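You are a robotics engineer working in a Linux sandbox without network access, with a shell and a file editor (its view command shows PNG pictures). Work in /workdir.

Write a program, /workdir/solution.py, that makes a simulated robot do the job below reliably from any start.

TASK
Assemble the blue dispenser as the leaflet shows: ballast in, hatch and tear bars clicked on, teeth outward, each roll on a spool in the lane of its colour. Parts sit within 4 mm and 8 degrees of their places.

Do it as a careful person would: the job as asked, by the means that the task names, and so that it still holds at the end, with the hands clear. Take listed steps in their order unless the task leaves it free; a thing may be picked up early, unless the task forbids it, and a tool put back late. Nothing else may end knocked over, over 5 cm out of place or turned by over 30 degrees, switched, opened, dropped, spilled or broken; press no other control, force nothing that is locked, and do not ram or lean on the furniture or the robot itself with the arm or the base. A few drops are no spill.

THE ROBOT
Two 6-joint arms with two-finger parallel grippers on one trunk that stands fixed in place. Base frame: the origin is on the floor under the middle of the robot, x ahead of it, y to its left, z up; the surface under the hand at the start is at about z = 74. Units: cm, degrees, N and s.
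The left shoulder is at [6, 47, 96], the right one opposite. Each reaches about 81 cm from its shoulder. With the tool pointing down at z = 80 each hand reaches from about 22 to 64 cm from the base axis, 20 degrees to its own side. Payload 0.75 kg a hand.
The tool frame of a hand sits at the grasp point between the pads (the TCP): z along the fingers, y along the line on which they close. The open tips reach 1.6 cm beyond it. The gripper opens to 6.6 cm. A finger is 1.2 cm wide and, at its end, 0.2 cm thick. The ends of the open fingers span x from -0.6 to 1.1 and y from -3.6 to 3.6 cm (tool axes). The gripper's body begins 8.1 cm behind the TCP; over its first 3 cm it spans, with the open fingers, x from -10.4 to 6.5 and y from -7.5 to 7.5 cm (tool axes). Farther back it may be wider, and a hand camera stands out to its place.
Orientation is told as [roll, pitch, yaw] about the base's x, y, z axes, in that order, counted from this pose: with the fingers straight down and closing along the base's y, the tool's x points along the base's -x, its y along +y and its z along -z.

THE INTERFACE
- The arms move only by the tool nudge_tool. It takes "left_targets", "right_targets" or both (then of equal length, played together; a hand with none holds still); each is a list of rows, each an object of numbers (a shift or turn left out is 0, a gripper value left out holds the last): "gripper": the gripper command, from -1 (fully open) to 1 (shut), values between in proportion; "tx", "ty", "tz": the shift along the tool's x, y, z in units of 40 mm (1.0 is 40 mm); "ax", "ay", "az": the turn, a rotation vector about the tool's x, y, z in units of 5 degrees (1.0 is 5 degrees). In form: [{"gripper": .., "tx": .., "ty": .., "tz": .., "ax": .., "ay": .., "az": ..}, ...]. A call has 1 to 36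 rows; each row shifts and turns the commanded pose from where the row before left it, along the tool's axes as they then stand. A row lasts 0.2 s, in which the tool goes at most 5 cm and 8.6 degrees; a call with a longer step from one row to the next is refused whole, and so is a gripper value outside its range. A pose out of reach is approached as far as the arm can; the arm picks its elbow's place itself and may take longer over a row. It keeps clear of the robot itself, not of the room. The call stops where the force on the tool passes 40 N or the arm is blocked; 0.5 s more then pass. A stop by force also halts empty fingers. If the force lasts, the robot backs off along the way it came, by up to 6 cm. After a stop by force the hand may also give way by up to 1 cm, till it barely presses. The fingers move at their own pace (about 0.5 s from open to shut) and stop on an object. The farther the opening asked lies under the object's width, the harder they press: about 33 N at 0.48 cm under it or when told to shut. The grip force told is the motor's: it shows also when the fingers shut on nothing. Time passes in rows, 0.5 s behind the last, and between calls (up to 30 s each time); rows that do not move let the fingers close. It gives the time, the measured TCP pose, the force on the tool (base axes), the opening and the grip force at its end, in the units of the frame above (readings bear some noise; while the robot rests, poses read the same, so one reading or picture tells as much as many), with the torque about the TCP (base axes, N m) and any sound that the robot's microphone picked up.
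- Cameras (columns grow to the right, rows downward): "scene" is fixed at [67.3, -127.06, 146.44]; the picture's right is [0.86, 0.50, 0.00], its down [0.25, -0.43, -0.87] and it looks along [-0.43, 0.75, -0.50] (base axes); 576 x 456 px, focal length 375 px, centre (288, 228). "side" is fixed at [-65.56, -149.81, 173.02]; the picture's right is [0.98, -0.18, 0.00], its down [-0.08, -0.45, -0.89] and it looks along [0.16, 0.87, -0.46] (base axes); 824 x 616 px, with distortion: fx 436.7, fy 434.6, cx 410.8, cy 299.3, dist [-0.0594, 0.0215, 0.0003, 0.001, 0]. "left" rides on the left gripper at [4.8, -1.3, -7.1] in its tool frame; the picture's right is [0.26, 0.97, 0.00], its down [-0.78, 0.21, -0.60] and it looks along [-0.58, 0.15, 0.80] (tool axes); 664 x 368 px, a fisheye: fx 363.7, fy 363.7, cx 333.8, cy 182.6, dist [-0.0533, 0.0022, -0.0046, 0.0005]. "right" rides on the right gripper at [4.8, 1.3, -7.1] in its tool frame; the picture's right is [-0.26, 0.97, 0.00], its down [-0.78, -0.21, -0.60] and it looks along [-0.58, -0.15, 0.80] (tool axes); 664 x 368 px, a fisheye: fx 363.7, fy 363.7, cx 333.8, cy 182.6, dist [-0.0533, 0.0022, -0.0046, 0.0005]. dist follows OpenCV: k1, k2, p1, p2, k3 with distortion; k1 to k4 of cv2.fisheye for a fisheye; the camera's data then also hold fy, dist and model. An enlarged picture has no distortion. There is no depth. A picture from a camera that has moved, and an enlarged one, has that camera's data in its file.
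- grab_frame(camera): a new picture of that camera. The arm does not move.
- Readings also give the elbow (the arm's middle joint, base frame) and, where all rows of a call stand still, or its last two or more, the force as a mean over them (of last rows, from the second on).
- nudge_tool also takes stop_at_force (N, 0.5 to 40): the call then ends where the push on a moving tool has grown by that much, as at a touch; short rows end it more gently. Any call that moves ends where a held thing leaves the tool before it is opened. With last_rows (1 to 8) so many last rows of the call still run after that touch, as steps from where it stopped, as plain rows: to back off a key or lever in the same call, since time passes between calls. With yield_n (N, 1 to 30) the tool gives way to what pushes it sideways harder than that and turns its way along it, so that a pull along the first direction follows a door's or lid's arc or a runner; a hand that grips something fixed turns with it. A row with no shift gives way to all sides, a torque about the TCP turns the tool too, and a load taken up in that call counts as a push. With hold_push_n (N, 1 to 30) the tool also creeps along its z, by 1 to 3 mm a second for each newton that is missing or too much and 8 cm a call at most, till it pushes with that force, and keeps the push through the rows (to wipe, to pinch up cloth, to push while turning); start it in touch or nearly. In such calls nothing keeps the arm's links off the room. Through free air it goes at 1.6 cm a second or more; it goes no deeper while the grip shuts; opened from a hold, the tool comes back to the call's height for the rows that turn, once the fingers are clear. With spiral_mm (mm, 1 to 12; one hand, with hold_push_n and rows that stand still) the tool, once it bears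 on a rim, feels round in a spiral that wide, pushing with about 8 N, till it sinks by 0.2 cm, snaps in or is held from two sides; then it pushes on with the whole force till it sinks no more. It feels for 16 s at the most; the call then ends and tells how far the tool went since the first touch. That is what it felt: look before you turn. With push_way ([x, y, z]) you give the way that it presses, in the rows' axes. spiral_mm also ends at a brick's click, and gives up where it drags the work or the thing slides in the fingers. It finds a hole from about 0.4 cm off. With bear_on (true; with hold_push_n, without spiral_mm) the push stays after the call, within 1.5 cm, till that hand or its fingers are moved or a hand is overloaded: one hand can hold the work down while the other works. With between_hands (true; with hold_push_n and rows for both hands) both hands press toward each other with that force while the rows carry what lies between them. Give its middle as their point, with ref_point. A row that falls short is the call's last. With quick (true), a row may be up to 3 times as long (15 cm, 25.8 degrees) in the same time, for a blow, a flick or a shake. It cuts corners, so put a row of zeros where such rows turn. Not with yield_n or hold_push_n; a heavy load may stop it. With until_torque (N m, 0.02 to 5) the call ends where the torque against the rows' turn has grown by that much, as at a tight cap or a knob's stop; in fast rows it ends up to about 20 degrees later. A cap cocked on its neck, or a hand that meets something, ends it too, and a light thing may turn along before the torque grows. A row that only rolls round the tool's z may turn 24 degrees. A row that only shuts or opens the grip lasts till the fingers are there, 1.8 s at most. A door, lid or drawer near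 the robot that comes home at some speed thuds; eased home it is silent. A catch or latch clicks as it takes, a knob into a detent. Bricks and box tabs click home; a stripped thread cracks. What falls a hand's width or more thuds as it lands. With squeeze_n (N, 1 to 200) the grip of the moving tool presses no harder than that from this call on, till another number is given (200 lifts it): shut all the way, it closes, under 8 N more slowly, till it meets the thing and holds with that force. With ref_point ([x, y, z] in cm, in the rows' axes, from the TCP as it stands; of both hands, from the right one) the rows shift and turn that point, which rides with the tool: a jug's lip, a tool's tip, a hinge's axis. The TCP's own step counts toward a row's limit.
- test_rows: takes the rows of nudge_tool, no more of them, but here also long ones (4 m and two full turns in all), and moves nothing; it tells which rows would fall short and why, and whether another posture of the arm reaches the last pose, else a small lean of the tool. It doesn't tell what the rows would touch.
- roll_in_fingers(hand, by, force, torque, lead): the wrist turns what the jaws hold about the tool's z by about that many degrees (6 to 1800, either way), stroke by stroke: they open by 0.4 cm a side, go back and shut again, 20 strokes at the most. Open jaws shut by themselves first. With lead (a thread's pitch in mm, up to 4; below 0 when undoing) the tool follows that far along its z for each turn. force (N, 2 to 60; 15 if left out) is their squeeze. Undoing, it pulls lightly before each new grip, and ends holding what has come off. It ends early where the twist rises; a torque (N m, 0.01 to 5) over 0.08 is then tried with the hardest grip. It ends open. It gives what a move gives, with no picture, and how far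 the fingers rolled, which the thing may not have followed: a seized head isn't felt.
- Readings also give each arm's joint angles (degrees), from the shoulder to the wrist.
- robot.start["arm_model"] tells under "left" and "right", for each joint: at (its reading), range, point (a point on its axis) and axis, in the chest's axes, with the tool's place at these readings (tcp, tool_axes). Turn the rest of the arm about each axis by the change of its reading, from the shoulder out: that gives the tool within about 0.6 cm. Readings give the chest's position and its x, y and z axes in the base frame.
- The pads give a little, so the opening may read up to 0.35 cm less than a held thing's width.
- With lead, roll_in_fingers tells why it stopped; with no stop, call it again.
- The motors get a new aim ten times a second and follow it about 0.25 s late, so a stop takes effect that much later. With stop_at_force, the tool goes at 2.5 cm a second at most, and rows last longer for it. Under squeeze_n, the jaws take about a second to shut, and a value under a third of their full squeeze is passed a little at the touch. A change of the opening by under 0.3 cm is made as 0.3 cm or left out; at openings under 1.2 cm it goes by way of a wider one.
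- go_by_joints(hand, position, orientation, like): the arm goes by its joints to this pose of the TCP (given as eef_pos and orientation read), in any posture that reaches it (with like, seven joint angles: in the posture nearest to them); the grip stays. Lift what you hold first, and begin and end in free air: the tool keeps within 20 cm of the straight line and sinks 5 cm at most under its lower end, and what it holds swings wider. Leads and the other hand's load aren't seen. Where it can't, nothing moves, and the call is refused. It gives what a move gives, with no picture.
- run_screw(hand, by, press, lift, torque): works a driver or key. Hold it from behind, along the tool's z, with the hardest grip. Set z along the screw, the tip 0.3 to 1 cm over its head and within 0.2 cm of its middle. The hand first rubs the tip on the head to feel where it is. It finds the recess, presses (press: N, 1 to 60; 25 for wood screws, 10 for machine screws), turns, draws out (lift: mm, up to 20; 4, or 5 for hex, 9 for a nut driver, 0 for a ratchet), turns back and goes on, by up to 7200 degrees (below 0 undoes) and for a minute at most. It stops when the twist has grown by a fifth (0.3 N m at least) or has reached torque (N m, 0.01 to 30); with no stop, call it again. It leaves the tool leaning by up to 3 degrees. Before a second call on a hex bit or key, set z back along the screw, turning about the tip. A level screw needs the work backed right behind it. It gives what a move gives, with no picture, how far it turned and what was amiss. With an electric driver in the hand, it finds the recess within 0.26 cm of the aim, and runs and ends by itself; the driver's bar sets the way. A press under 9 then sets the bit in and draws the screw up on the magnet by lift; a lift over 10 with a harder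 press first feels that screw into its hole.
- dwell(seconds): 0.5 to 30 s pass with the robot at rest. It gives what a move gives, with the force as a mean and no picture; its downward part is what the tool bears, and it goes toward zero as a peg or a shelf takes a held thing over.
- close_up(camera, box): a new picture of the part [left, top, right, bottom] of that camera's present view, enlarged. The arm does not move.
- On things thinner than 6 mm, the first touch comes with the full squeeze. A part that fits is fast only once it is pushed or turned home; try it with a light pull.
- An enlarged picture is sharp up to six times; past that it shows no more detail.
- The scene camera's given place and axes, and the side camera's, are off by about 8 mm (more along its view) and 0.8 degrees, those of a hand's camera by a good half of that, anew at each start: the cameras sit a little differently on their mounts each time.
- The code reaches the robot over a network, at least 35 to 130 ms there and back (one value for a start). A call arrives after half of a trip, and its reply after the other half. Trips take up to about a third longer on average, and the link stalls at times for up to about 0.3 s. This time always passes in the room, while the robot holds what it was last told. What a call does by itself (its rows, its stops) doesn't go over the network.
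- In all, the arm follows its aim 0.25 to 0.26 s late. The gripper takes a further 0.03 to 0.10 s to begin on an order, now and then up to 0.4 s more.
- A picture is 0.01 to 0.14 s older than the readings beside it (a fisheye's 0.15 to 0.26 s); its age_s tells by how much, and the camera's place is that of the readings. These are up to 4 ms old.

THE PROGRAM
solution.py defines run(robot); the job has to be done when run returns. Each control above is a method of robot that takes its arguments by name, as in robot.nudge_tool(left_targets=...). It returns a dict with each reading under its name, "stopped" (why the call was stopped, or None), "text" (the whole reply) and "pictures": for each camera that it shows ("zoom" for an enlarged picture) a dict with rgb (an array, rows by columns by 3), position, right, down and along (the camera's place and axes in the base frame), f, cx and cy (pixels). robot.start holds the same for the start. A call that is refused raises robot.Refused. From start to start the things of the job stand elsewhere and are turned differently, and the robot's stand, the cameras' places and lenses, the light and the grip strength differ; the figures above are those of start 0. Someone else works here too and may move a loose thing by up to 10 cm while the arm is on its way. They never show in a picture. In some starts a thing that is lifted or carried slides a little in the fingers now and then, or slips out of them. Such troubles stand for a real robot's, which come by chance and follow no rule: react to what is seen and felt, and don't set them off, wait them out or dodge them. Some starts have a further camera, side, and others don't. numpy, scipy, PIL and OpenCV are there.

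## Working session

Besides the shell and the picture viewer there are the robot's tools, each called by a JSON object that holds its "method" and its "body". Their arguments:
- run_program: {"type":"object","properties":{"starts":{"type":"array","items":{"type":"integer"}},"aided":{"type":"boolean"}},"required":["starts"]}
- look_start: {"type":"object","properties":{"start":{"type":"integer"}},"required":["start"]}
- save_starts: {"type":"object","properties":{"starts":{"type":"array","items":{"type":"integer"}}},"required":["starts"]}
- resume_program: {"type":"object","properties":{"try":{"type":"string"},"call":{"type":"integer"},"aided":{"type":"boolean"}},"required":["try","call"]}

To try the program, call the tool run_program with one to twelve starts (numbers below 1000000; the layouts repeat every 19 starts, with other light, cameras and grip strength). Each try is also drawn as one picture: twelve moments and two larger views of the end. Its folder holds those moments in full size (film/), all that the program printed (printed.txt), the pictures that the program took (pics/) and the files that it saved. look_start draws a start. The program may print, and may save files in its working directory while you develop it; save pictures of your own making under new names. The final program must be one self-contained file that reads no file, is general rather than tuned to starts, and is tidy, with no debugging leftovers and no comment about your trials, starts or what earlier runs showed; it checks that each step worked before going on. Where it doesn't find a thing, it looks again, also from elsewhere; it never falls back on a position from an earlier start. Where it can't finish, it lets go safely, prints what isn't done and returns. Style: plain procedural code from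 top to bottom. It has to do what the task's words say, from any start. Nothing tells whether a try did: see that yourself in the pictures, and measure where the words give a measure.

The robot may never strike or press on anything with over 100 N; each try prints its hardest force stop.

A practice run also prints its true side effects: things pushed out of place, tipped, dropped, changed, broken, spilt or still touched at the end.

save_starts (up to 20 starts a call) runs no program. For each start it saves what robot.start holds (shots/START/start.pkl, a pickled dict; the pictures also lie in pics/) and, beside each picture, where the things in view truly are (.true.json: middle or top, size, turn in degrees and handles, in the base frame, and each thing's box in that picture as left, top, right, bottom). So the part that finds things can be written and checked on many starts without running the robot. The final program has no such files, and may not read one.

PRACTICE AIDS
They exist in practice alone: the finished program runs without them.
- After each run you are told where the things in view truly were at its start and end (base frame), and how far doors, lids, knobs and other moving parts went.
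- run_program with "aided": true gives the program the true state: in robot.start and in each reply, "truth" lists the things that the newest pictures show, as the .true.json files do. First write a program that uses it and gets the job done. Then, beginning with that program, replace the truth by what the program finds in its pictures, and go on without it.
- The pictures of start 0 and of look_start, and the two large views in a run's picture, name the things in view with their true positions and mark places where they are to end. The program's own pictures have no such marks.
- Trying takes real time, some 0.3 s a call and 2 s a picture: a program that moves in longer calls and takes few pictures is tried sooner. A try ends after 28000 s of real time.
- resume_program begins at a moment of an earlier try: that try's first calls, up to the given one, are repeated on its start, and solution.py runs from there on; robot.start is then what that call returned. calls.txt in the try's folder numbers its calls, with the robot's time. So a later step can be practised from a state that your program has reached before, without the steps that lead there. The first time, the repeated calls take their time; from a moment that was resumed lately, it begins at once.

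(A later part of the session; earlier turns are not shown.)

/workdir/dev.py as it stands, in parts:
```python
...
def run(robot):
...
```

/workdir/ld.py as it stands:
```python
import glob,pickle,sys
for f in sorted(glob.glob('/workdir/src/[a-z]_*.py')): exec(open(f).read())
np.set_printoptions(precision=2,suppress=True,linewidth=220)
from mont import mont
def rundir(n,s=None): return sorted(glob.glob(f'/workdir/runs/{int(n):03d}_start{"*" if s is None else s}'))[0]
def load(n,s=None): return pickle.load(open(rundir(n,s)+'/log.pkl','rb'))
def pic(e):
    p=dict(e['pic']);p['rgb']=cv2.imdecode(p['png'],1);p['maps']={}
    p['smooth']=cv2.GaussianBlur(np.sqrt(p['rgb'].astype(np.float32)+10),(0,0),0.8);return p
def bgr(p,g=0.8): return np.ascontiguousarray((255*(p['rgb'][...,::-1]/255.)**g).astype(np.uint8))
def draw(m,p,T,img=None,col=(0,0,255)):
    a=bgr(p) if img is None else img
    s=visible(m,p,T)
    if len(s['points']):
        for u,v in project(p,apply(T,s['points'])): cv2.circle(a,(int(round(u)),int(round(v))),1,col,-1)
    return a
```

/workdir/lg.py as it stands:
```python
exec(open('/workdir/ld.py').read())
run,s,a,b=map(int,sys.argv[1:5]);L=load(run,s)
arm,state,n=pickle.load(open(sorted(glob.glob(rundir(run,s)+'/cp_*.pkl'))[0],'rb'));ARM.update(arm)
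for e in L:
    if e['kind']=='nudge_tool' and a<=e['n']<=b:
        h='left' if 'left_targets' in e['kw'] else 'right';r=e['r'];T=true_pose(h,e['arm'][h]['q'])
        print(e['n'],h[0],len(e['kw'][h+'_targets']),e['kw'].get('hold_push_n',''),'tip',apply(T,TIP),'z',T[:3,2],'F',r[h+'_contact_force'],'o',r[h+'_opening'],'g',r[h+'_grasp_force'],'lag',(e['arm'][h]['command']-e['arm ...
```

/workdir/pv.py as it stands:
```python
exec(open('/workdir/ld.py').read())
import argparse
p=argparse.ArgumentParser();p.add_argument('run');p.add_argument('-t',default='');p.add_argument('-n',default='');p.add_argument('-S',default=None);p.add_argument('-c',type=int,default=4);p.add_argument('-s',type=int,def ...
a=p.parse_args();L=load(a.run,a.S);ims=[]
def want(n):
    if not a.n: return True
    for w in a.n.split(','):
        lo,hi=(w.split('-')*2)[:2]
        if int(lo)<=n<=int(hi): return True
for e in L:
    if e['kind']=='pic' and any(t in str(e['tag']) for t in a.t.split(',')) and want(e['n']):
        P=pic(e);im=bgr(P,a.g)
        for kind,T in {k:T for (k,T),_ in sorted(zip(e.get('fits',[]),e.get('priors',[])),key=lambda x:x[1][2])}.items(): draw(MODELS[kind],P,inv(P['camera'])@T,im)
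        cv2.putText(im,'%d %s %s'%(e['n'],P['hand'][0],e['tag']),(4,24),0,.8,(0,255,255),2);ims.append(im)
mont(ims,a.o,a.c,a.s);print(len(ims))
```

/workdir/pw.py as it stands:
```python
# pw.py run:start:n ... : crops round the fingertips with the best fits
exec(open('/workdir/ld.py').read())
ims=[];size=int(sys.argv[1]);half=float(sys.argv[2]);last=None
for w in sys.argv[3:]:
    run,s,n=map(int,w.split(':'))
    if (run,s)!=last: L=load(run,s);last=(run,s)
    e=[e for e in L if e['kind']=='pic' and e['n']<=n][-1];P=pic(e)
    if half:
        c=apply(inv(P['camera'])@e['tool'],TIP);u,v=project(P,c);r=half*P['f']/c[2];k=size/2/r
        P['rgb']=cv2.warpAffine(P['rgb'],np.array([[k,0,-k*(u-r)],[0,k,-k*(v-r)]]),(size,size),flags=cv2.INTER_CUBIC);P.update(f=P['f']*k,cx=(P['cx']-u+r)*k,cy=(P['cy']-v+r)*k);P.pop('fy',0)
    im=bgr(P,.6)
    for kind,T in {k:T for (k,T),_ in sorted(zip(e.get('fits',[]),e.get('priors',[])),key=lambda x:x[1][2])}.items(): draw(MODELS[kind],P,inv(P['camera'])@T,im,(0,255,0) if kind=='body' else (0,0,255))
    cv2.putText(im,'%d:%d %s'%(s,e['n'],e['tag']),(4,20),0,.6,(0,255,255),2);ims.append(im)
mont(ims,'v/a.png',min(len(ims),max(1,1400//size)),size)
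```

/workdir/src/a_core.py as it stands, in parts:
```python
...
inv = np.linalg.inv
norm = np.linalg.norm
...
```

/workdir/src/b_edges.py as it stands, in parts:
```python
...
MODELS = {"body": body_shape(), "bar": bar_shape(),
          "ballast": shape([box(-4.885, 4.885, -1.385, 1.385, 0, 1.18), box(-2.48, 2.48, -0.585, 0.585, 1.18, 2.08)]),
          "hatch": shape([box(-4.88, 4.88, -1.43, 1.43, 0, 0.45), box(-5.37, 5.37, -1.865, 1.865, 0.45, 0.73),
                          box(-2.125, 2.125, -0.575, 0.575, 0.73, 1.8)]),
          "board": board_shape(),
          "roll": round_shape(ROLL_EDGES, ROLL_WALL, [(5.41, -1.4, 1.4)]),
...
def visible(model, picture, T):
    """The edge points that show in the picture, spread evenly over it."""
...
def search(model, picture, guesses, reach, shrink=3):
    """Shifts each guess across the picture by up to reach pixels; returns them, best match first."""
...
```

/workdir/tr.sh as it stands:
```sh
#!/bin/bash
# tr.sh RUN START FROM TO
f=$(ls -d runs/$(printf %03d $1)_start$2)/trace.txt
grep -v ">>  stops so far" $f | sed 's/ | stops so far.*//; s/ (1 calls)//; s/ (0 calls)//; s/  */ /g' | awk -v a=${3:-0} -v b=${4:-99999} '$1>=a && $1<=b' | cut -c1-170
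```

View /workdir/v/a.png

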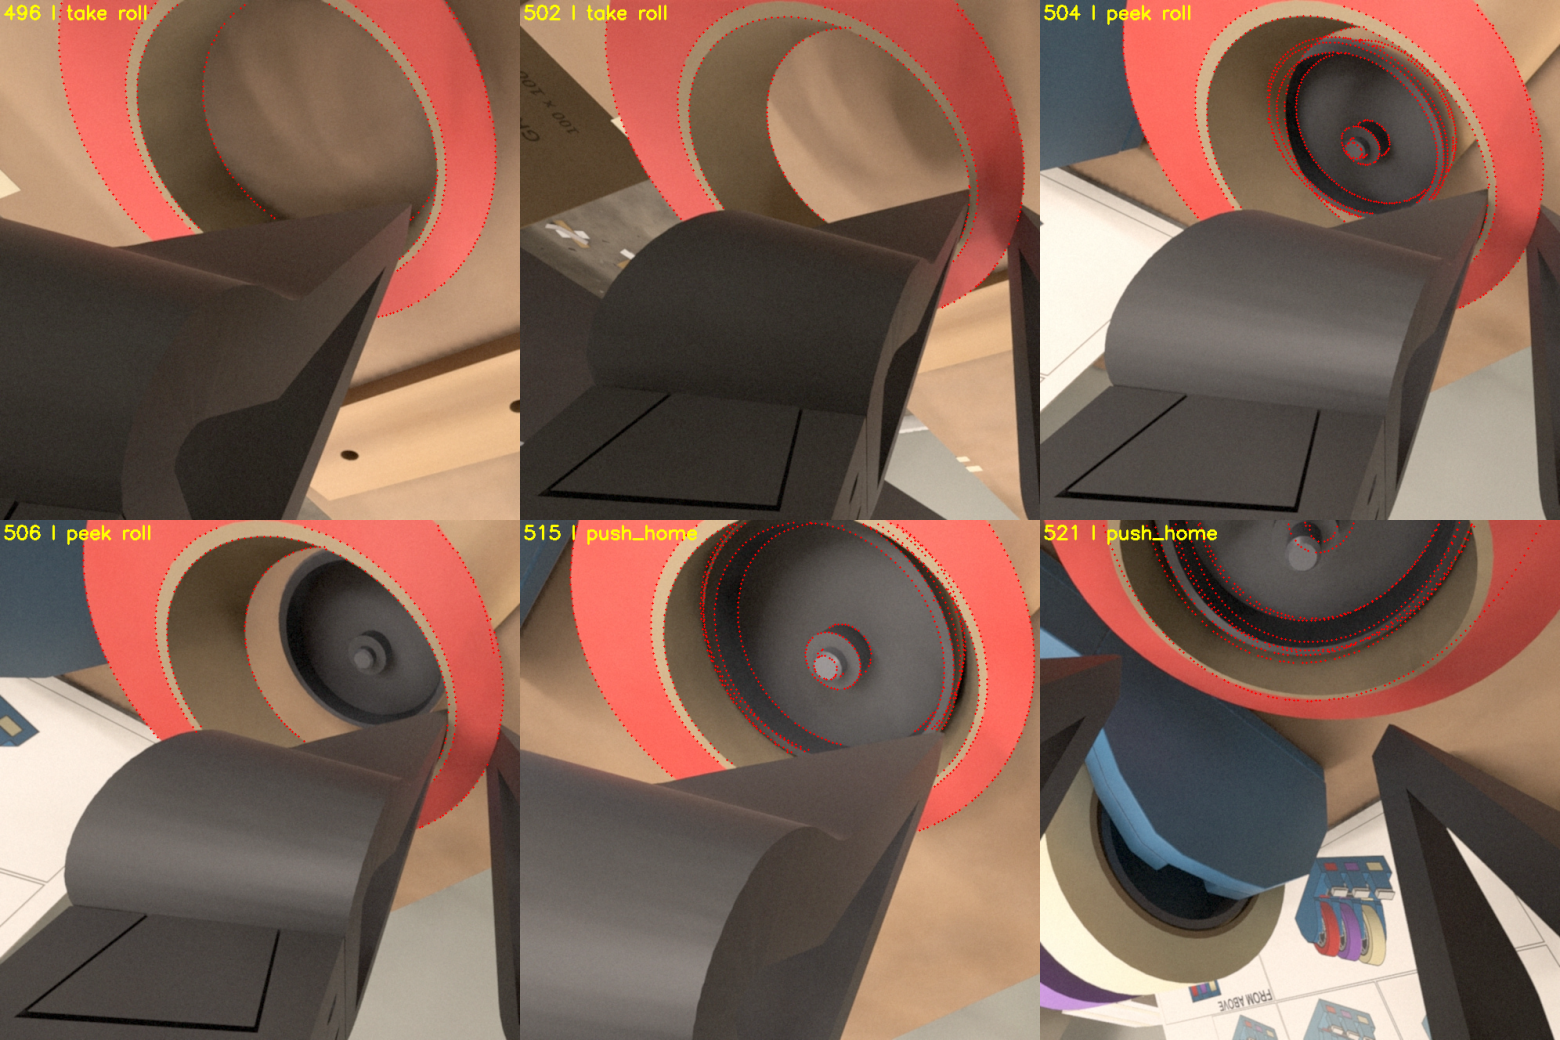

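```bash
cd /workdir && python3 lg.py 25 7 508 521 | cut -c1-220; for s in 0 1 4 5 7 10 11 14 15 16 18; do ./tr.sh 25 $s | grep "poke\|push_home\|dip 1\.\|dip 2\.[1-9]\|dip 0.70" | sed "s/^/$s /" ; done | grep -v "dip 2.20" | grep -v push_home
```

```text
508 l 2  tip [48.2  25.51 80.3 ] z [-0. -0. -1.] F [-5.3, 1.4, 2.1] o 1.48 g 32.9 lag [ 0.1  0.5  0.5 -0.1 -1.1  0.1]
509 l 6  tip [48.61 25.41 80.7 ] z [ 0.02 -0.01 -1.  ] F [2.3, -1.7, 3.3] o 1.48 g 32.9 lag [ 0.1  0.7  0.6 -0.  -0.8  0.1]
510 l 6  tip [48.42 25.57 80.42] z [ 0.01 -0.   -1.  ] F [-1.5, -0.6, 3.0] o 1.48 g 32.7 lag [ 0.   0.8  0.2 -0.1 -0.4  0.1]
511 l 9  tip [48.77 25.41 79.44] z [ 0.02 -0.01 -1.  ] F [-1.2, 1.6, 13.3] o 1.49 g 33.1 lag [-0.   1.7  0.7  0.1 -0.9  0.1]
512 l 19  tip [48.7  25.45 78.64] z [ 0.01 -0.01 -1.  ] F [2.3, -1.6, 4.6] o 1.6 g 33.0 lag [-0.1  0.5  1.   0.1 -0.8  0.4]
513 l 5  tip [48.75 25.51 78.65] z [ 0.02 -0.   -1.  ] F [-0.1, 0.3, 1.2] o 2.68 g 0.0 lag [-0.1  0.6  1.  -0.2 -0.7  0.5]
514 l 5  tip [48.41 25.63 82.8 ] z [ 0.01 -0.   -1.  ] F [-0.7, 0.3, -7.3] o 2.68 g 0.0 lag [-0.1 -1.4 -0.2  0.1 -0.4  0.2]
516 l 23  tip [53.75 18.35 83.36] z [ 0.13 -0.21 -0.97] F [2.7, -1.5, 4.2] o 0.0 g 25.9 lag [-0.3  0.6  0.5 -0.1 -0.4  0.2]
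517 l 3  tip [53.65 18.44 82.22] z [ 0.12 -0.2  -0.97] F [-1.1, -0.5, 4.4] o 0.0 g 26.0 lag [ 0.1  0.3  1.3 -0.4 -1.2  0.4]
518 l 12  tip [53.67 18.47 79.22] z [ 0.12 -0.21 -0.97] F [1.2, -2.4, 5.5] o 0.0 g 26.0 lag [-0.   0.7  1.1 -0.3 -1.3  0.6]
519 l 4  tip [53.92 18.32 78.99] z [ 0.13 -0.21 -0.97] F [-3.8, 0.4, 9.1] o 0.0 g 25.9 lag [-0.   1.1  1.3 -0.1 -1.4  0.5]
520 l 14  tip [53.81 18.86 81.85] z [ 0.12 -0.19 -0.97] F [0.4, 0.4, -6.5] o 6.55 g 0.0 lag [-0.3 -2.   0.5 -0.4 -0.9  0.3]
0  236 dip 1.92: [-0.19 -0.02 1.81] ang 0.3 (2 calls)
0  336 dip 1.59: [ 0.06 -0.19 1.09] ang 0.4 (2 calls)
0  406 dip 0.70: [ 0.02 -0.06 0.72] ang 0.1
0  429 dip 1.65: [-0.07 0.09 1.76] ang 0.3
1  304 dip 1.82: [0.07 0.19 2.14] ang 0.5
1  452 dip 0.70: [-0. 0.09 0.79] ang 0.1
1  478 dip 1.73: [ 0.04 -0.03 1.36] ang 0.4 (2 calls)
1  668 dip 0.70: [-0.01 -0.1 0.65] ang 0.2
1  695 dip 1.68: [ 0.05 -0.08 1.47] ang 0.3 (2 calls)
5  290 dip 1.52: [-0.01 -0.14 1.6 ] ang 0.3 (2 calls)
5  368 dip 1.69: [-0.06 0.08 2.03] ang 0.5
5  444 dip 1.46: [-0.32 -0.04 1.09] ang 0.4 (2 calls)
7  329 dip 1.77: [0.13 0.07 1.83] ang 1.0 (2 calls)
7  404 dip 1.71: [-0.02 -0.1 1.48] ang 0.3 (2 calls)
7  489 dip 0.70: [ 0.01 -0.04 0.7 ] ang 0.2
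7  512 dip 1.58: [0.05 0.3 1.7 ] ang 0.3 (2 calls)
7  515 poke .
10  296 dip 1.59: [0.68 0.51 3.23] ang 2.1 (3 calls)
10  309 dip 1.59: [ 0.28 -0.14 1.63] ang 0.4 (2 calls)
10  439 dip 1.74: [-0.08 -0.09 1.74] ang 0.0
10  530 dip 0.70: [ 0.09 -0.1 0.7 ] ang 0.4
10  534 dip 0.70: [ 0.29 -0.1 0.78] ang 0.5
10  541 dip 0.70: [0.13 0.18 0.77] ang 0.2
10  545 dip 0.70: [-0.22 0.16 0.51] ang 0.3
10  568 dip 1.70: [ 0.1 -0.08 1.73] ang 0.1
11  241 dip 1.58: [-0.15 0.08 1.11] ang 0.4 (2 calls)
11  308 dip 1.70: [-0.1 0.07 1.72] ang 0.4
11  445 dip 0.70: [-0.04 0.04 0.69] ang 0.2
11  457 dip 0.70: [ 0.1 -0.15 1.05] ang 0.4
11  465 dip 0.70: [ 0.15 -0.1 0.76] ang 0.2
11  475 dip 0.70: [0.24 0.06 0.76] ang 0.1
11  485 dip 0.70: [-0.02 0.26 0.66] ang 0.3
11  496 dip 0.70: [-0.19 -0. 0.95] ang 0.2
11  518 dip 1.80: [-0.11 -0.13 2.08] ang 0.4 (2 calls)
11  521 poke .
14  286 dip 1.56: [-0.01 0.12 1.63] ang 0.2
14  367 dip 1.66: [ 0.12 -0.22 1.23] ang 0.3 (2 calls)
14  551 dip 1.57: [0.1 0.01 1.53] ang 0.2
15  253 dip 1.63: [0.06 0.06 1.28] ang 0.1 (2 calls)
15  332 dip 1.55: [0.18 0.06 1.02] ang 0.9 (2 calls)
15  405 dip 0.70: [-0.01 0.02 0.66] ang 0.2
15  467 dip 1.71: [-0.22 0.03 1.59] ang 0.4 (2 calls)
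16  328 dip 1.60: [-0.01 -0.11 1.57] ang 0.2
16  421 dip 1.65: [-0.1 0.06 1.69] ang 0.2
16  501 dip 1.65: [0.09 0.09 1.87] ang 0.1
18  320 dip 1.62: [ 0.14 -0.11 1.1 ] ang 0.6 (2 calls)
18  405 dip 1.77: [0.07 0.16 1.94] ang 0.4 (2 calls)
18  479 dip 1.65: [0.05 0.22 1.79] ang 0.2 (2 calls)
18  482 poke .
```

```bash
cd /workdir && ./tr.sh 25 14 372 606 | grep -v "settle\|fit body\|plan\|CHECK" | cut -c1-120 | awk '!/fit reel/ || c++<6' | head -120
```

```text
 372 fit reel q=0.69 [ 0.04 -0.02 -0.06 0.28 -0.04 0.58]
 380 seize 1.86 (8 calls)
 382 fit pinched reel q=0.89 [-0.04 0.03 -0.01 0.29 -0.03 -0.16]
 382 pass_over reel [39.5 -0.1 91.2] [0. 0. 0.] w3.0/t90
 385 fit pinched reel q=0.90 [0.01 0.05 0.01 0.01 0.06 0.45]
 387 fit pinched reel q=0.89 [ 0.19 0.06 -0.04 0.11 0.12 0.25]
 387 fit pinched reel q=0.90 [ 0.19 0.06 -0.05 0.4 0.16 0.25]
 393 seize 2.96 (6 calls)
 396 fit reel q=0.89 [-0.03 -0.01 0.22 0.05 0.38 -0.31]
 398 line_up reel body [0. 3.8 6.9] 8.20
 401 fit reel q=0.89 [-0.01 -0.02 0.01 0.23 -0.21 -0.14]
 401 see_seat [ 0.02 -0.1 9.73] ang 0.9
 410 fit reel q=0.92 [-0. -0.03 0. 0.38 -0. -0.08]
 410 see_seat [0.02 0.1 8.34] ang 0.2
 415 fit reel q=0.89 [-0. -0.02 -0. 0.26 0. -0.17]
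 415 see_seat [-0.02 -0.06 7.99] ang 0.3
 415 enter_lane reel [55.6 8.3 81.1]
 416 dip 6.60: [ 0.02 -0.12 6.81] ang 0.3
 417 press 2/28 [-0.04 0.1 -0.2 ] ang 0.3 F [-4.7, -2.5, 7.7]
 418 press 1/8 [-0.05 0.09 -0.2 ] ang 0.3 F [-3.7, -3.6, 6.0]
 423 dip 2.20: [-0.02 -0.12 2.17] ang 0.1
 424 press 4/14 [-0.12 0.04 1.27] ang 0.0 F [-1.0, 0.7, 7.1]
 425 press 5/11 [-0.13 0.08 1.3 ] ang 0.0 F [-6.5, -7.5, 7.6]
 426 press 6/11 [-0.14 0.09 1.29] ang 0.0 F [-7.2, -8.9, 9.7]
 427 press 8/11 [-0.16 0.11 1.28] ang 0.0 F [-9.8, -12.1, 10.8]
 429 fit reel q=0.93 [ 0.13 0.01 -0.12 -0.39 2.63 0.16]
 429 line_up reel body [0. 3.8 6.9] 8.20
 431 see_seat [-0.22 0.27 10.64] ang 0.5
 443 see_seat [ 0.05 -0.03 8.32] ang 0.2
 443 enter_lane reel [55.5 8.1 81. ]
 444 dip 6.60: [0.15 0.17 6.62] ang 0.3
 445 press 2/27 [-0.01 0.15 0.07] ang 0.2 F [0.8, 3.0, 2.9]
 446 press 1/8 [-0.02 0.18 0.05] ang 0.2 F [-3.4, -2.3, 4.8]
 454 dip 2.20: [-0.11 -0.06 2.36] ang 0.2
 455 press 4/15 [-0.2 0.02 1.32] ang 0.6 F [-12.5, -18.1, 6.9]
 456 press 5/11 [-0.2 0.02 1.31] ang 0.6 F [-12.8, -16.6, 7.5]
 457 press 6/11 [-0.2 0.03 1.3 ] ang 0.6 F [-13.2, -18.1, 8.0]
 458 press 8/11 [-0.23 0.09 1.3 ] ang 0.6 F [-7.9, -7.9, 10.0]
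 460 line_up reel body [0. 3.8 6.9] 8.20
 462 see_seat [-0.19 -0.08 10.8 ] ang 0.6
 466 see_seat [ 0.02 -0.05 8.25] ang 0.1
 466 enter_lane reel [55.5 8.1 81.1]
 468 wiggle [-0.07 -0.04 5.23] ang 0.7
 468 dip 6.60: [-0.07 -0.04 5.23] ang 0.7 (2 calls)
 469 press 2/23 [-0.24 0.35 1.48] ang 0.3 F [-1.1, 1.3, 7.1]
 470 press 1/8 [-0.25 0.33 1.46] ang 0.5 F [-3.9, -4.8, 4.5]
 478 dip 2.20: [-0.14 -0.04 2.07] ang 0.4
 479 press 4/14 [-0.21 0.19 1.47] ang 0.4 F [-4.2, -3.0, 7.0]
 480 press 5/12 [-0.21 0.22 1.47] ang 0.3 F [-0.3, 2.4, 7.5]
 481 press 6/12 [-0.23 0.26 1.49] ang 0.2 F [-3.6, -3.5, 7.7]
 482 press 8/12 [-0.27 0.34 1.5 ] ang 0.3 F [-8.4, -8.5, 10.4]
 484 recover
 485 take_survey .
 517 take_stock body[52,7] roll[27,37] reel[53,13] reel[66,-35] spool[38,25] board[48,25] hatch[47,5] bar[43,3] bar[45,-
 517 line_up reel body [0. 3.8 6.9] 8.20
 520 see_seat [-0.27 -0.11 9.24] ang 1.0
 523 see_seat [ 0.01 -0.03 8.18] ang 0.3
 523 enter_lane reel [55.6 8.1 81.1]
 524 dip 6.60: [-0.03 -0.05 6.52] ang 0.3
 525 press 2/27 [-0.1 0.13 0.01] ang 0.5 F [-3.1, -1.3, 7.7]
 526 press 1/8 [-0.11 0.1 -0.04] ang 0.6 F [-3.1, -0.7, 4.7]
 529 dip 2.20: [-0.03 -0.01 2.41] ang 0.4
 530 press 4/15 [-0.12 0.12 -0.01] ang 0.7 F [-6.9, -7.0, 7.4]
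 531 press 1/8 [-0.12 0.09 -0.06] ang 0.7 F [-2.9, 0.2, 4.7]
 531 let_go reel 1.00
 533 confirm right reel body [0. 3.8 6.9] 0.40
 534 see_seat [-0.08 0.12 -0.07] ang 0.7
 534 ===== fit_roll real 2295 clock 1093.7
 534 slip_on roll
 534 take roll (0.66 left w1.5/t0 24)
 537 fit roll q=0.95 [ 0.07 -0.09 -0.01 0. -0.08 0.02]
 542 seize 1.48 (5 calls)
 544 fit pinched roll q=0.97 [-0.12 -0.01 0.01 -0.26 -0.07 -1.33]
 544 peek roll spool [0. 0. 0.] 3.50
 546 fit pinched roll q=0.94 [-0. -0.01 -0. -0.15 -0.11 -1.28]
 546 fit spool q=0.77 [-0.33 0.09 -0.04 -0.04 -0.04 0. ]
 546 see_seat [-0.75 -1.61 5. ] ang 0.7
 548 fit pinched roll q=0.95 [-0. -0.01 -0.01 -0.1 0.01 -1.27]
 551 dip 1.57: [0.1 0.01 1.53] ang 0.2
 551 let_go roll 1.20
 553 push_home left roll spool
 554 fit roll q=0.90 [ 0.03 -0.06 0.01 0.1 0.02 0. ]
 554 fit roll q=0.90 [ 0.03 -0.06 -0.69 0.1 0.02 -0.06]
 554 fit roll q=0.90 [-0.07 -0.04 -1.21 0.09 0.01 -5.84]
 554 fit roll q=0.37 [ 0.12 0.13 -1.07 4.85 -8.78 -0.62]
 554 fit roll q=0.24 [-0.17 0.28 -0.9 1.53 0.93 0.04]
 554 fit spool q=0.85 [-0.12 -0.04 -0.01 0.11 -0.04 -0. ]
 554 take reel (0.41 left w1.9/t0 7)
 560 seize 1.88 (4 calls)
 562 fit pinched reel q=0.83 [ 0.03 0.04 0.03 0.11 -0.03 1.88]
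 562 pass_over reel [38.2 0.5 91.3] [0. 0. 0.] w3.0/t90
 564 fit pinched reel q=0.85 [0.03 0.04 0. 0.35 0.06 2.35]
 566 fit pinched reel q=0.92 [ 0.21 -0.02 -0.06 0.01 0.07 0.28]
 566 fit pinched reel q=0.92 [ 0.21 -0.02 -0.06 0.07 0.09 0.28]
 572 seize 2.96 (6 calls)
 574 >> left hand out of reach, approached as far as the arm can: row 6 (row 6: the arm would meet the robot's body; sho
 577 line_up reel body [5.6 3.8 6.9] 8.20
 579 see_seat [0.29 0.12 9.95] ang 0.6
 583 see_seat [0.05 0.05 8.23] ang 0.4
 583 enter_lane reel [57.7 3. 81.1]
 584 dip 6.60: [ 0.04 -0.04 6.54] ang 0.5
 585 press 2/27 [-0.04 0.19 -0.04] ang 0.3 F [1.6, 4.4, 9.6]
 586 press 1/8 [-0.04 0.14 -0.07] ang 0.4 F [-1.3, -0.9, 4.1]
 595 dip 2.20: [ 0.01 -0.05 2.25] ang 0.2
 596 press 4/14 [-0.11 0.12 1.29] ang 0.2 F [-6.9, -8.0, 6.4]
 597 press 5/11 [-0.1 0.14 1.3 ] ang 0.2 F [-4.8, -7.3, 7.2]
 598 press 6/11 [-0.12 0.17 1.29] ang 0.3 F [-8.3, -10.6, 8.7]
 599 press 8/11 [-0.16 0.22 1.3 ] ang 0.3 F [-1.7, -1.4, 10.4]
 601 line_up reel body [5.6 3.8 6.9] 8.20
 604 !! see_seat the body is not where it was
 604 !! line_up the body is not where it was
 604 recover
 605 take_survey .
```

```bash
cd /workdir && ./tr.sh 25 11 425 500 | grep -v "plan\|CHECK" | cut -c1-120 | awk '!/fit spool/ || c++<4'; ./tr.sh 25 10 520 548 | grep -v "plan\|CHECK\|settle" | cut -c1-120; ./tr.sh 25 11 375 400 | grep -B6 "!! see_seat" | cut -c1-120; grep -l spiral old/* runs/*/calls.txt 2>/dev/null | head
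```

```text
 436 take_stock body[42,-6] roll[37,28] reel[38,-12] reel[38,-6] spool[66,-46] hatch[47,-6] ballast[47,-6] bar[51,-7] ba
 436 stand_spool spool
 436 peek spool board [ 0. 10. 2.7] 1.30
 438 fit spool q=0.59 [ -0.15 0.01 0.14 -0.3 -12.73 0.2 ]
 438 fit spool q=0.59 [ -0.15 0.01 0.14 -0.3 -12.75 0.2 ]
 438 fit spool q=0.58 [ -0.15 0.01 0.14 -0.26 -32.78 0.25]
 438 fit spool q=0.59 [-0.15 0.01 0.14 -0.33 7.26 0.14]
 438 fit board q=0.65 [-0.33 -0.08 -0.04 -0.06 -0.08 -0.06]
 438 fit board q=0.64 [-0.38 -0.06 -0.02 -0.06 -0.01 -0.09]
 438 see_seat [5.25 9.92 4.13] ang 12.9
 444 settle 0.04 (2 calls)
 445 dip 0.70: [-0.04 0.04 0.69] ang 0.2
 446 press 3/10 [ 0.18 -0.03 0.68] ang 0.7 F [-9.3, -22.1, 6.0]
 456 settle 0.09 (8 calls)
 457 dip 0.70: [ 0.1 -0.15 1.05] ang 0.4
 458 press 3/11 [ 0.17 -0.23 0.66] ang 0.7 F [-3.8, -8.0, 7.0]
 464 settle 0.07 (4 calls)
 465 dip 0.70: [ 0.15 -0.1 0.76] ang 0.2
 466 press 3/10 [ 0.41 -0.2 0.68] ang 0.6 F [-5.7, -11.1, 8.2]
 474 settle 0.09 (6 calls)
 475 dip 0.70: [0.24 0.06 0.76] ang 0.1
 476 press 3/10 [ 0.46 -0.07 0.66] ang 0.9 F [-7.5, -15.9, 6.3]
 484 settle 0.06 (6 calls)
 485 dip 0.70: [-0.02 0.26 0.66] ang 0.3
 486 press 3/9 [0.16 0.18 0.67] ang 0.4 F [0.8, 0.1, 6.9]
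 495 settle 0.10 (7 calls)
 496 dip 0.70: [-0.19 -0. 0.95] ang 0.2
 497 press 3/10 [ 0.04 -0.12 -0.03] ang 0.4 F [-3.1, -3.3, 7.8]
 498 press 1/8 [ 0.04 -0.12 -0.03] ang 0.4 F [-3.8, -10.0, 5.8]
 498 let_go spool 1.40
 521 seize 1.46 (4 calls)
 523 fit spool q=0.68 [-0.01 0.02 -0.09 0.8 -0.12 -0.04]
 523 peek spool board [ 0. 10. 2.7] 1.30
 525 fit spool q=0.66 [-0.01 0.03 0.02 0.69 -0.17 -0.04]
 525 fit board q=0.76 [-0.13 0.61 -0.06 -0.08 -0.1 -0.31]
 525 see_seat [ 5.21 -4.25 3.58] ang 0.5
 527 fit spool q=0.60 [ 0.01 0.02 -0.02 0.93 0.3 -0.03]
 527 fit spool q=0.60 [ 0.01 0.02 -0.02 0.93 0.3 -0.03]
 527 fit spool q=0.60 [ 0.01 0.02 -0.02 0.92 -19.7 -0.21]
 527 fit spool q=0.63 [ 0.01 0.02 -0.01 0.84 20.12 0.06]
 530 dip 0.70: [ 0.09 -0.1 0.7 ] ang 0.4
 531 press 3/10 [ 0.08 -0.09 0.68] ang 0.3 F [1.6, -0.5, 8.3]
 534 dip 0.70: [ 0.29 -0.1 0.78] ang 0.5
 535 press 3/10 [ 0.3 -0.11 0.78] ang 0.5 F [3.1, -3.2, 10.1]
 541 dip 0.70: [0.13 0.18 0.77] ang 0.2
 542 press 3/10 [0.16 0.17 0.76] ang 0.3 F [4.7, -6.0, 9.5]
 545 dip 0.70: [-0.22 0.16 0.51] ang 0.3
 546 press 3/9 [-0.16 0.1 0.06] ang 0.3 F [2.2, -1.7, 9.6]
 547 press 1/8 [-0.16 0.1 0.06] ang 0.3 F [2.8, -1.9, 7.6]
 547 let_go spool 1.40
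```

```bash
cd /workdir && ./tr.sh 25 14 575 640 | grep "fit body\|fit reel\|take_stock" | cut -c1-220; ./tr.sh 25 11 360 404 | grep -v "settle" | tail -12 | cut -c1-120; python3 pw.py 520 0 2>/dev/null; python3 pv.py 25 -S 14 -n 579,583,604,639 -c 2 -s 700
```

```text
 575 fit reel q=0.89 [-0.1 -0.03 0.18 1.11 -1.8 -0.34]
 579 fit reel q=0.92 [-0. -0.04 -0. 1.6 0.05 -0.27]
 579 fit body q=0.84 [-0.02 -0.03 -0.03 -0.01 0.08 0.04]
 583 fit reel q=0.89 [ 0. -0.02 -0.01 1.37 0.12 -0.48]
 583 fit body q=0.81 [0. 0.03 0.01 0.03 0.03 0.06]
 601 fit reel q=0.91 [ 0.12 -0. -0.07 0.34 2.55 0.11]
 604 fit reel q=0.89 [-0. 0. 0. 0.1 0.18 0.04]
 604 fit body q=0.00 [ 0. -0. 0. -0. 0. -0.]
 604 fit body q=0.00 [ 0. -0. 0. -0. 0. -0.]
 637 take_stock body[52,7] reel[65,-35] reel[53,13] reel[56,8] board[48,25] hatch[47,5] bar[43,3] bar[45,-2] bar[41,8] ballast[47,5]
 639 fit reel q=0.90 [ 0.01 0. -0. 0.07 -0.25 0.03]
 639 fit body q=0.00 [ 0. -0. 0. -0. -0. -0.]
 639 fit body q=0.00 [ 0. -0. 0. -0. -0. -0.]
 401 fit spool q=0.70 [-0.04 0. -0.01 -0.23 -0.09 0.19]
 401 plan (-5.40 (0 right w1.6/t36 None) place 101)
 401 peek spool board [ 0. 10. 2.7] 1.30
 403 fit spool q=0.68 [ 0. 0. 0.01 -0.24 0.03 0.18]
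 403 fit board q=0.00 [-0. -0. 0. -0. -0. -0.]
 403 fit board q=0.00 [-0. -0. 0. -0. -0. -0.]
 403 !! see_seat the board is not where it was
 403 !! peek the board is not where it was
 403 !! stand_spool the board is not where it was
 403 CHECKPOINT
 403 recover
 404 take_survey .
4
```

View /workdir/v/a.png

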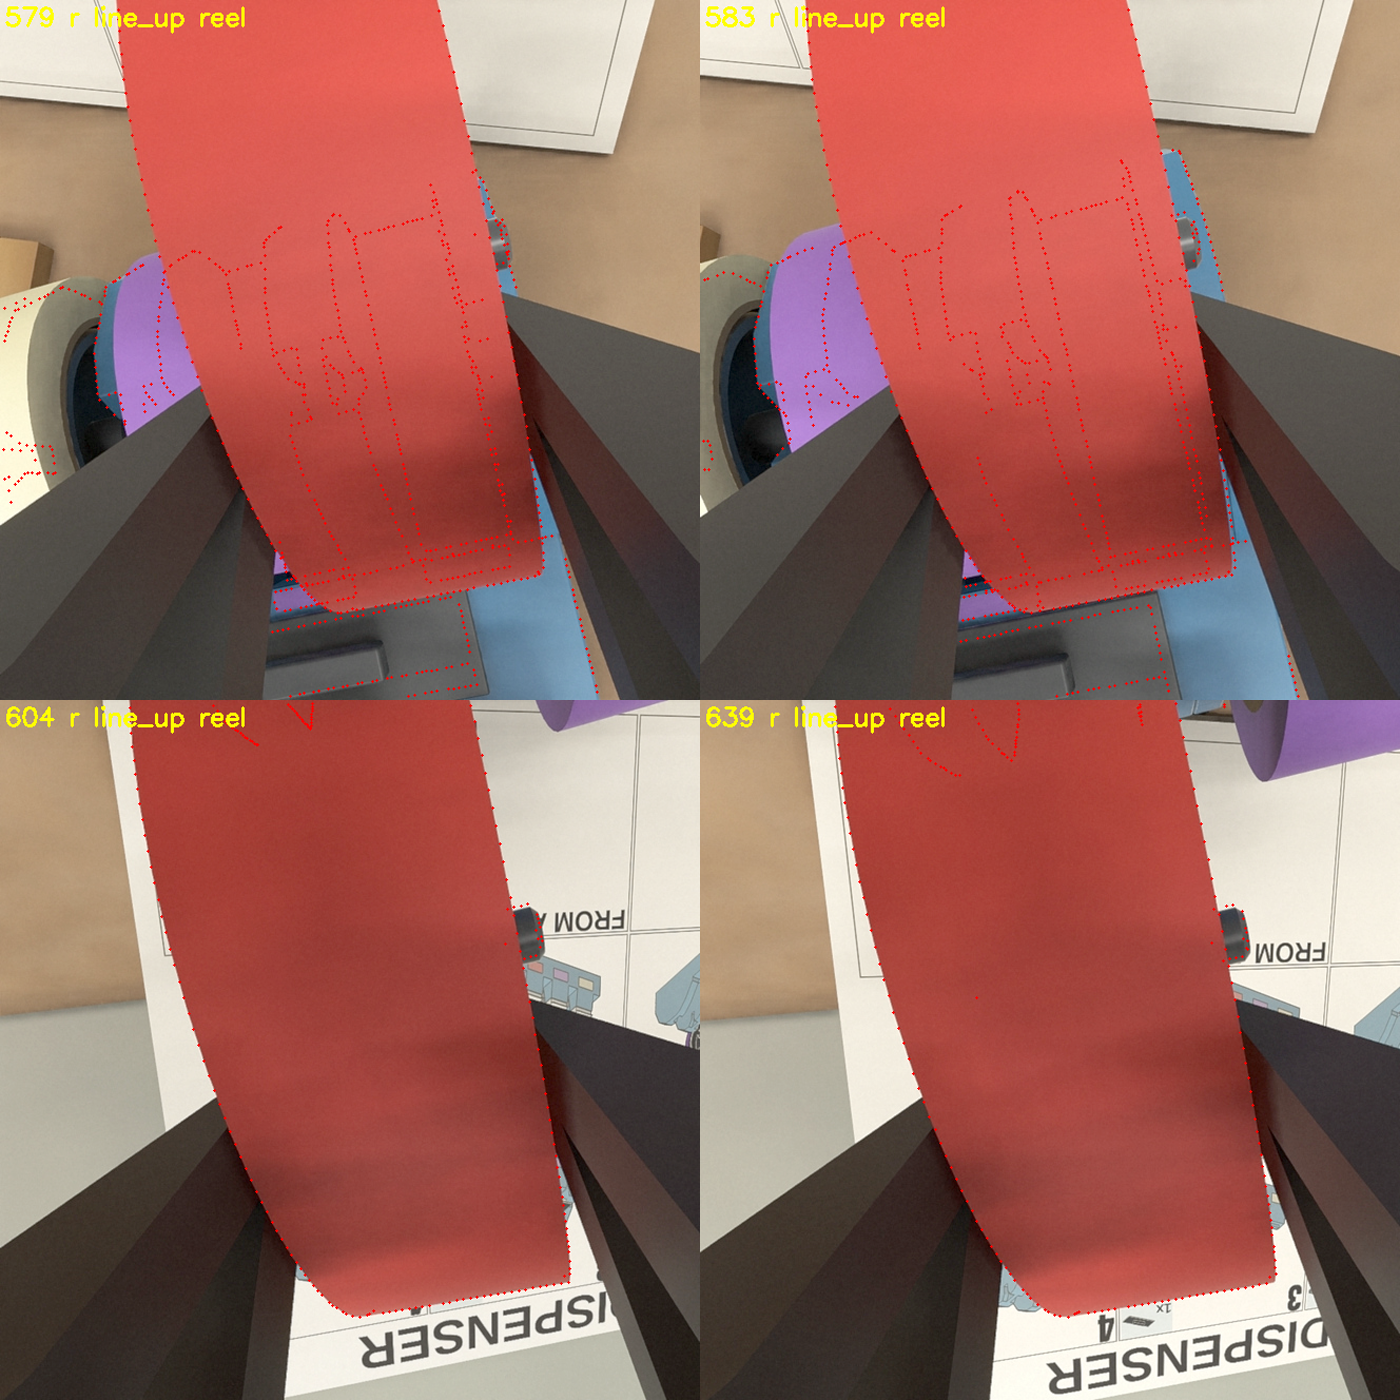

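```bash
cd /workdir && python3 pv.py 25 -S 11 -n 401,403,438,442 -c 4 -s 420 -o v/b.png
```

```text
3
```

```bash
cd /workdir && cat > t9.py <<'E'
exec(open('/workdir/ld.py').read())
import re,subprocess
for s in (0,1,5,7,10,11,14,15,16,18):
    L=load(25,s);tr=subprocess.run(['./tr.sh','25',str(s)],capture_output=True,text=True).stdout.split('\n')
    for i,l in enumerate(tr):
        if 'enter_lane' in l:
            n=int(l.split()[0]);e=next(e for e in L if e['kind']=='pic' and e['n']==n);P=pic(e)
            B=next(T for k,T in e['fits'] if k=='body')
            P['screens']=P['screens']+[(inv(T)@P['camera'],MODELS[k]['planes']) for k,T,h in e['things'] if k not in('body','board') and norm((T-B)[:3,3])<22]
            v=visible(MODELS['body'],P,inv(P['camera'])@B)
            rest=[x for x in tr[i+1:i+14]];rest=rest[:next(j for j,x in enumerate(rest+['fit']) if 'fit' in x or 'let_go' in x)]
            pr=[re.search(r'\[.*?\]',x).group(0) for x in rest if 'press' in x]
            print(s,n,P['hand'][0],'look %.0f tilt %.0f j6 %4.0f pts %3d'%(np.degrees(np.arccos(-P['camera'][2,2])),np.degrees(np.arccos(-e['tool'][2,2])),P['q'][5],len(v['points'])),'wig' if any('wiggle' in x for x in rest) else '   ',pr[0],pr[-1])
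E
python3 t9.py
```

```text
0 275 r look 11 tilt 43 j6 -127 pts 163     [0.01 0.1 0.91] [-0.19 0.07 1.46]
0 300 r look 10 tilt 39 j6 -132 pts 171 wig [-0.06 0.46 1.82] [-0.14 0.14 0.07]
0 373 r look 75 tilt 39 j6   49 pts  86     [0.03 0.09 1.74] [-0.03 0.06 0.15]
0 471 r look 65 tilt 29 j6   30 pts  36     [0.08 0.17 3.59] [-0.06 0.23 -0.02]
1 355 l look 76 tilt 40 j6  -26 pts  74     [-0.08 0.14 1.12] [0.21 0.11 1.21]
1 398 l look 74 tilt 37 j6  -24 pts  71     [0.07 0.1 1.66] [0.06 0.2 1.54]
1 423 l look 11 tilt 42 j6  152 pts 195     [0.11 0.01 1.32] [-0.04 0.04 0.1 ]
1 511 l look 15 tilt 48 j6  136 pts 266     [0.1 0.16 1.67] [0.12 0.13 1.7 ]
1 535 l look 15 tilt 48 j6  135 pts 262     [0.07 0.03 1.48] [0.09 0.23 1.89]
1 555 l look 15 tilt 48 j6  134 pts 267     [0.04 0.25 1.67] [0.11 0.23 1.43]
1 616 l look 15 tilt 48 j6  134 pts 265     [0.1 0.1 0.04] [0.06 0.17 1.49]
1 636 l look 15 tilt 47 j6  136 pts 277     [0.14 0.19 1.31] [ 0.04 0.15 -0.02]
1 738 r look 66 tilt 30 j6   78 pts  76     [-0.06 -0.01 3.67] [-0.07 0.1 0.13]
5 333 r look 55 tilt 19 j6   19 pts 272     [ 0.04 -0.03 4.41] [ 0.12 -0.24 0.01]
5 406 r look 47 tilt 11 j6   22 pts 217     [-0.01 0.19 4.29] [ 0.07 -0.13 -0.07]
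5 477 r look 46 tilt 9 j6   29 pts 132     [ 0.01 -0.13 3.21] [ 0.2 -0.06 0.07]
7 372 l look 67 tilt 31 j6  -54 pts  32     [ 0.07 -0.07 3.91] [-0.05 0.21 0.25]
7 454 l look 9 tilt 40 j6  114 pts 163     [0.21 0.02 1.19] [ 0.15 0.09 -0.03]
10 340 r look 8 tilt 39 j6  115 pts 198 wig [ 0.32 -0.14 6.71] [ 0.32 -0.14 6.71]
10 368 r look 84 tilt 48 j6  -76 pts  65     [0.17 0.21 1.69] [0.19 0.07 1.59]
10 405 r look 82 tilt 46 j6  -73 pts  73     [ 0.1 -0.02 1.47] [ 0.22 -0.09 0.09]
10 497 r look 19 tilt 53 j6  106 pts 217     [ 0.09 0.03 -0.04] [ 0.05 0.02 -0.02]
10 603 l look 20 tilt 54 j6  -94 pts 208     [ 0.07 -0.14 1.55] [0.19 0.08 0.01]
11 275 r look 35 tilt 1 j6   47 pts 189     [-0.07 -0.14 3.24] [-0.04 -0.03 -0.01]
11 343 r look 37 tilt 1 j6   53 pts 233 wig [0.08 0.08 6.77] [0.08 0.08 6.77]
11 372 r look 46 tilt 11 j6   58 pts 166     [0.15 0.46 3.89] [ 0.06 -0.11 0.27]
11 558 r look 54 tilt 18 j6   65 pts 131     [0.08 0.05 1.44] [ 0.12 -0.18 0.03]
14 336 l look 57 tilt 21 j6  -65 pts 153     [-0.04 -0.08 4.16] [0.12 0.11 0.14]
14 415 r look 18 tilt 52 j6 -123 pts 222     [-0.04 0.1 -0.2 ] [-0.16 0.11 1.28]
14 443 r look 16 tilt 49 j6 -128 pts 216     [-0.01 0.15 0.07] [-0.23 0.09 1.3 ]
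14 466 r look 13 tilt 46 j6 -133 pts 200 wig [-0.24 0.35 1.48] [-0.27 0.34 1.5 ]
14 523 r look 12 tilt 45 j6 -135 pts 166     [-0.1 0.13 0.01] [-0.12 0.09 -0.06]
14 583 r look 10 tilt 42 j6 -138 pts  95     [-0.04 0.19 -0.04] [-0.16 0.22 1.3 ]
15 295 r look 36 tilt 1 j6  -49 pts 230     [-0.09 0. 1.98] [ 0.11 -0.09 -0.25]
15 370 r look 36 tilt 1 j6  -45 pts 245     [-0.01 -0.03 4.12] [0.1 0.06 0.06]
15 502 r look 37 tilt 0 j6  -40 pts 141     [ 0.04 -0.03 4.54] [-0.04 -0.03 0.46]
15 533 r look 35 tilt 2 j6  -39 pts 160     [0.02 0.03 4.4 ] [ 0.09 -0.11 -0.12]
16 365 r look 12 tilt 42 j6  -94 pts 241 wig [-0.25 0.04 6.79] [-0.25 0.04 6.79]
16 379 r look 69 tilt 33 j6   76 pts 175     [-0.12 -0.05 3.78] [-0.04 -0.02 0.24]
16 463 r look 55 tilt 19 j6   68 pts 242     [-0.13 -0.07 3.44] [-0.12 -0.03 0.03]
16 534 r look 36 tilt 1 j6   57 pts 188 wig [0.1 0.1 7.14] [0.1 0.1 7.14]
16 553 r look 36 tilt 4 j6   54 pts 101     [-0.11 0.14 3.39] [-0.05 -0.02 0.32]
18 373 l look 47 tilt 11 j6  -39 pts 168     [-0.04 0.12 1.61] [0.09 0.14 0.15]
18 438 r look 10 tilt 42 j6  -96 pts 253     [0.01 0.15 0.51] [-0.09 0.16 -0.06]
18 525 r look 53 tilt 17 j6   66 pts  82     [-0.12 -0. 2.9 ] [-0.1 0.13 -0.06]
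```

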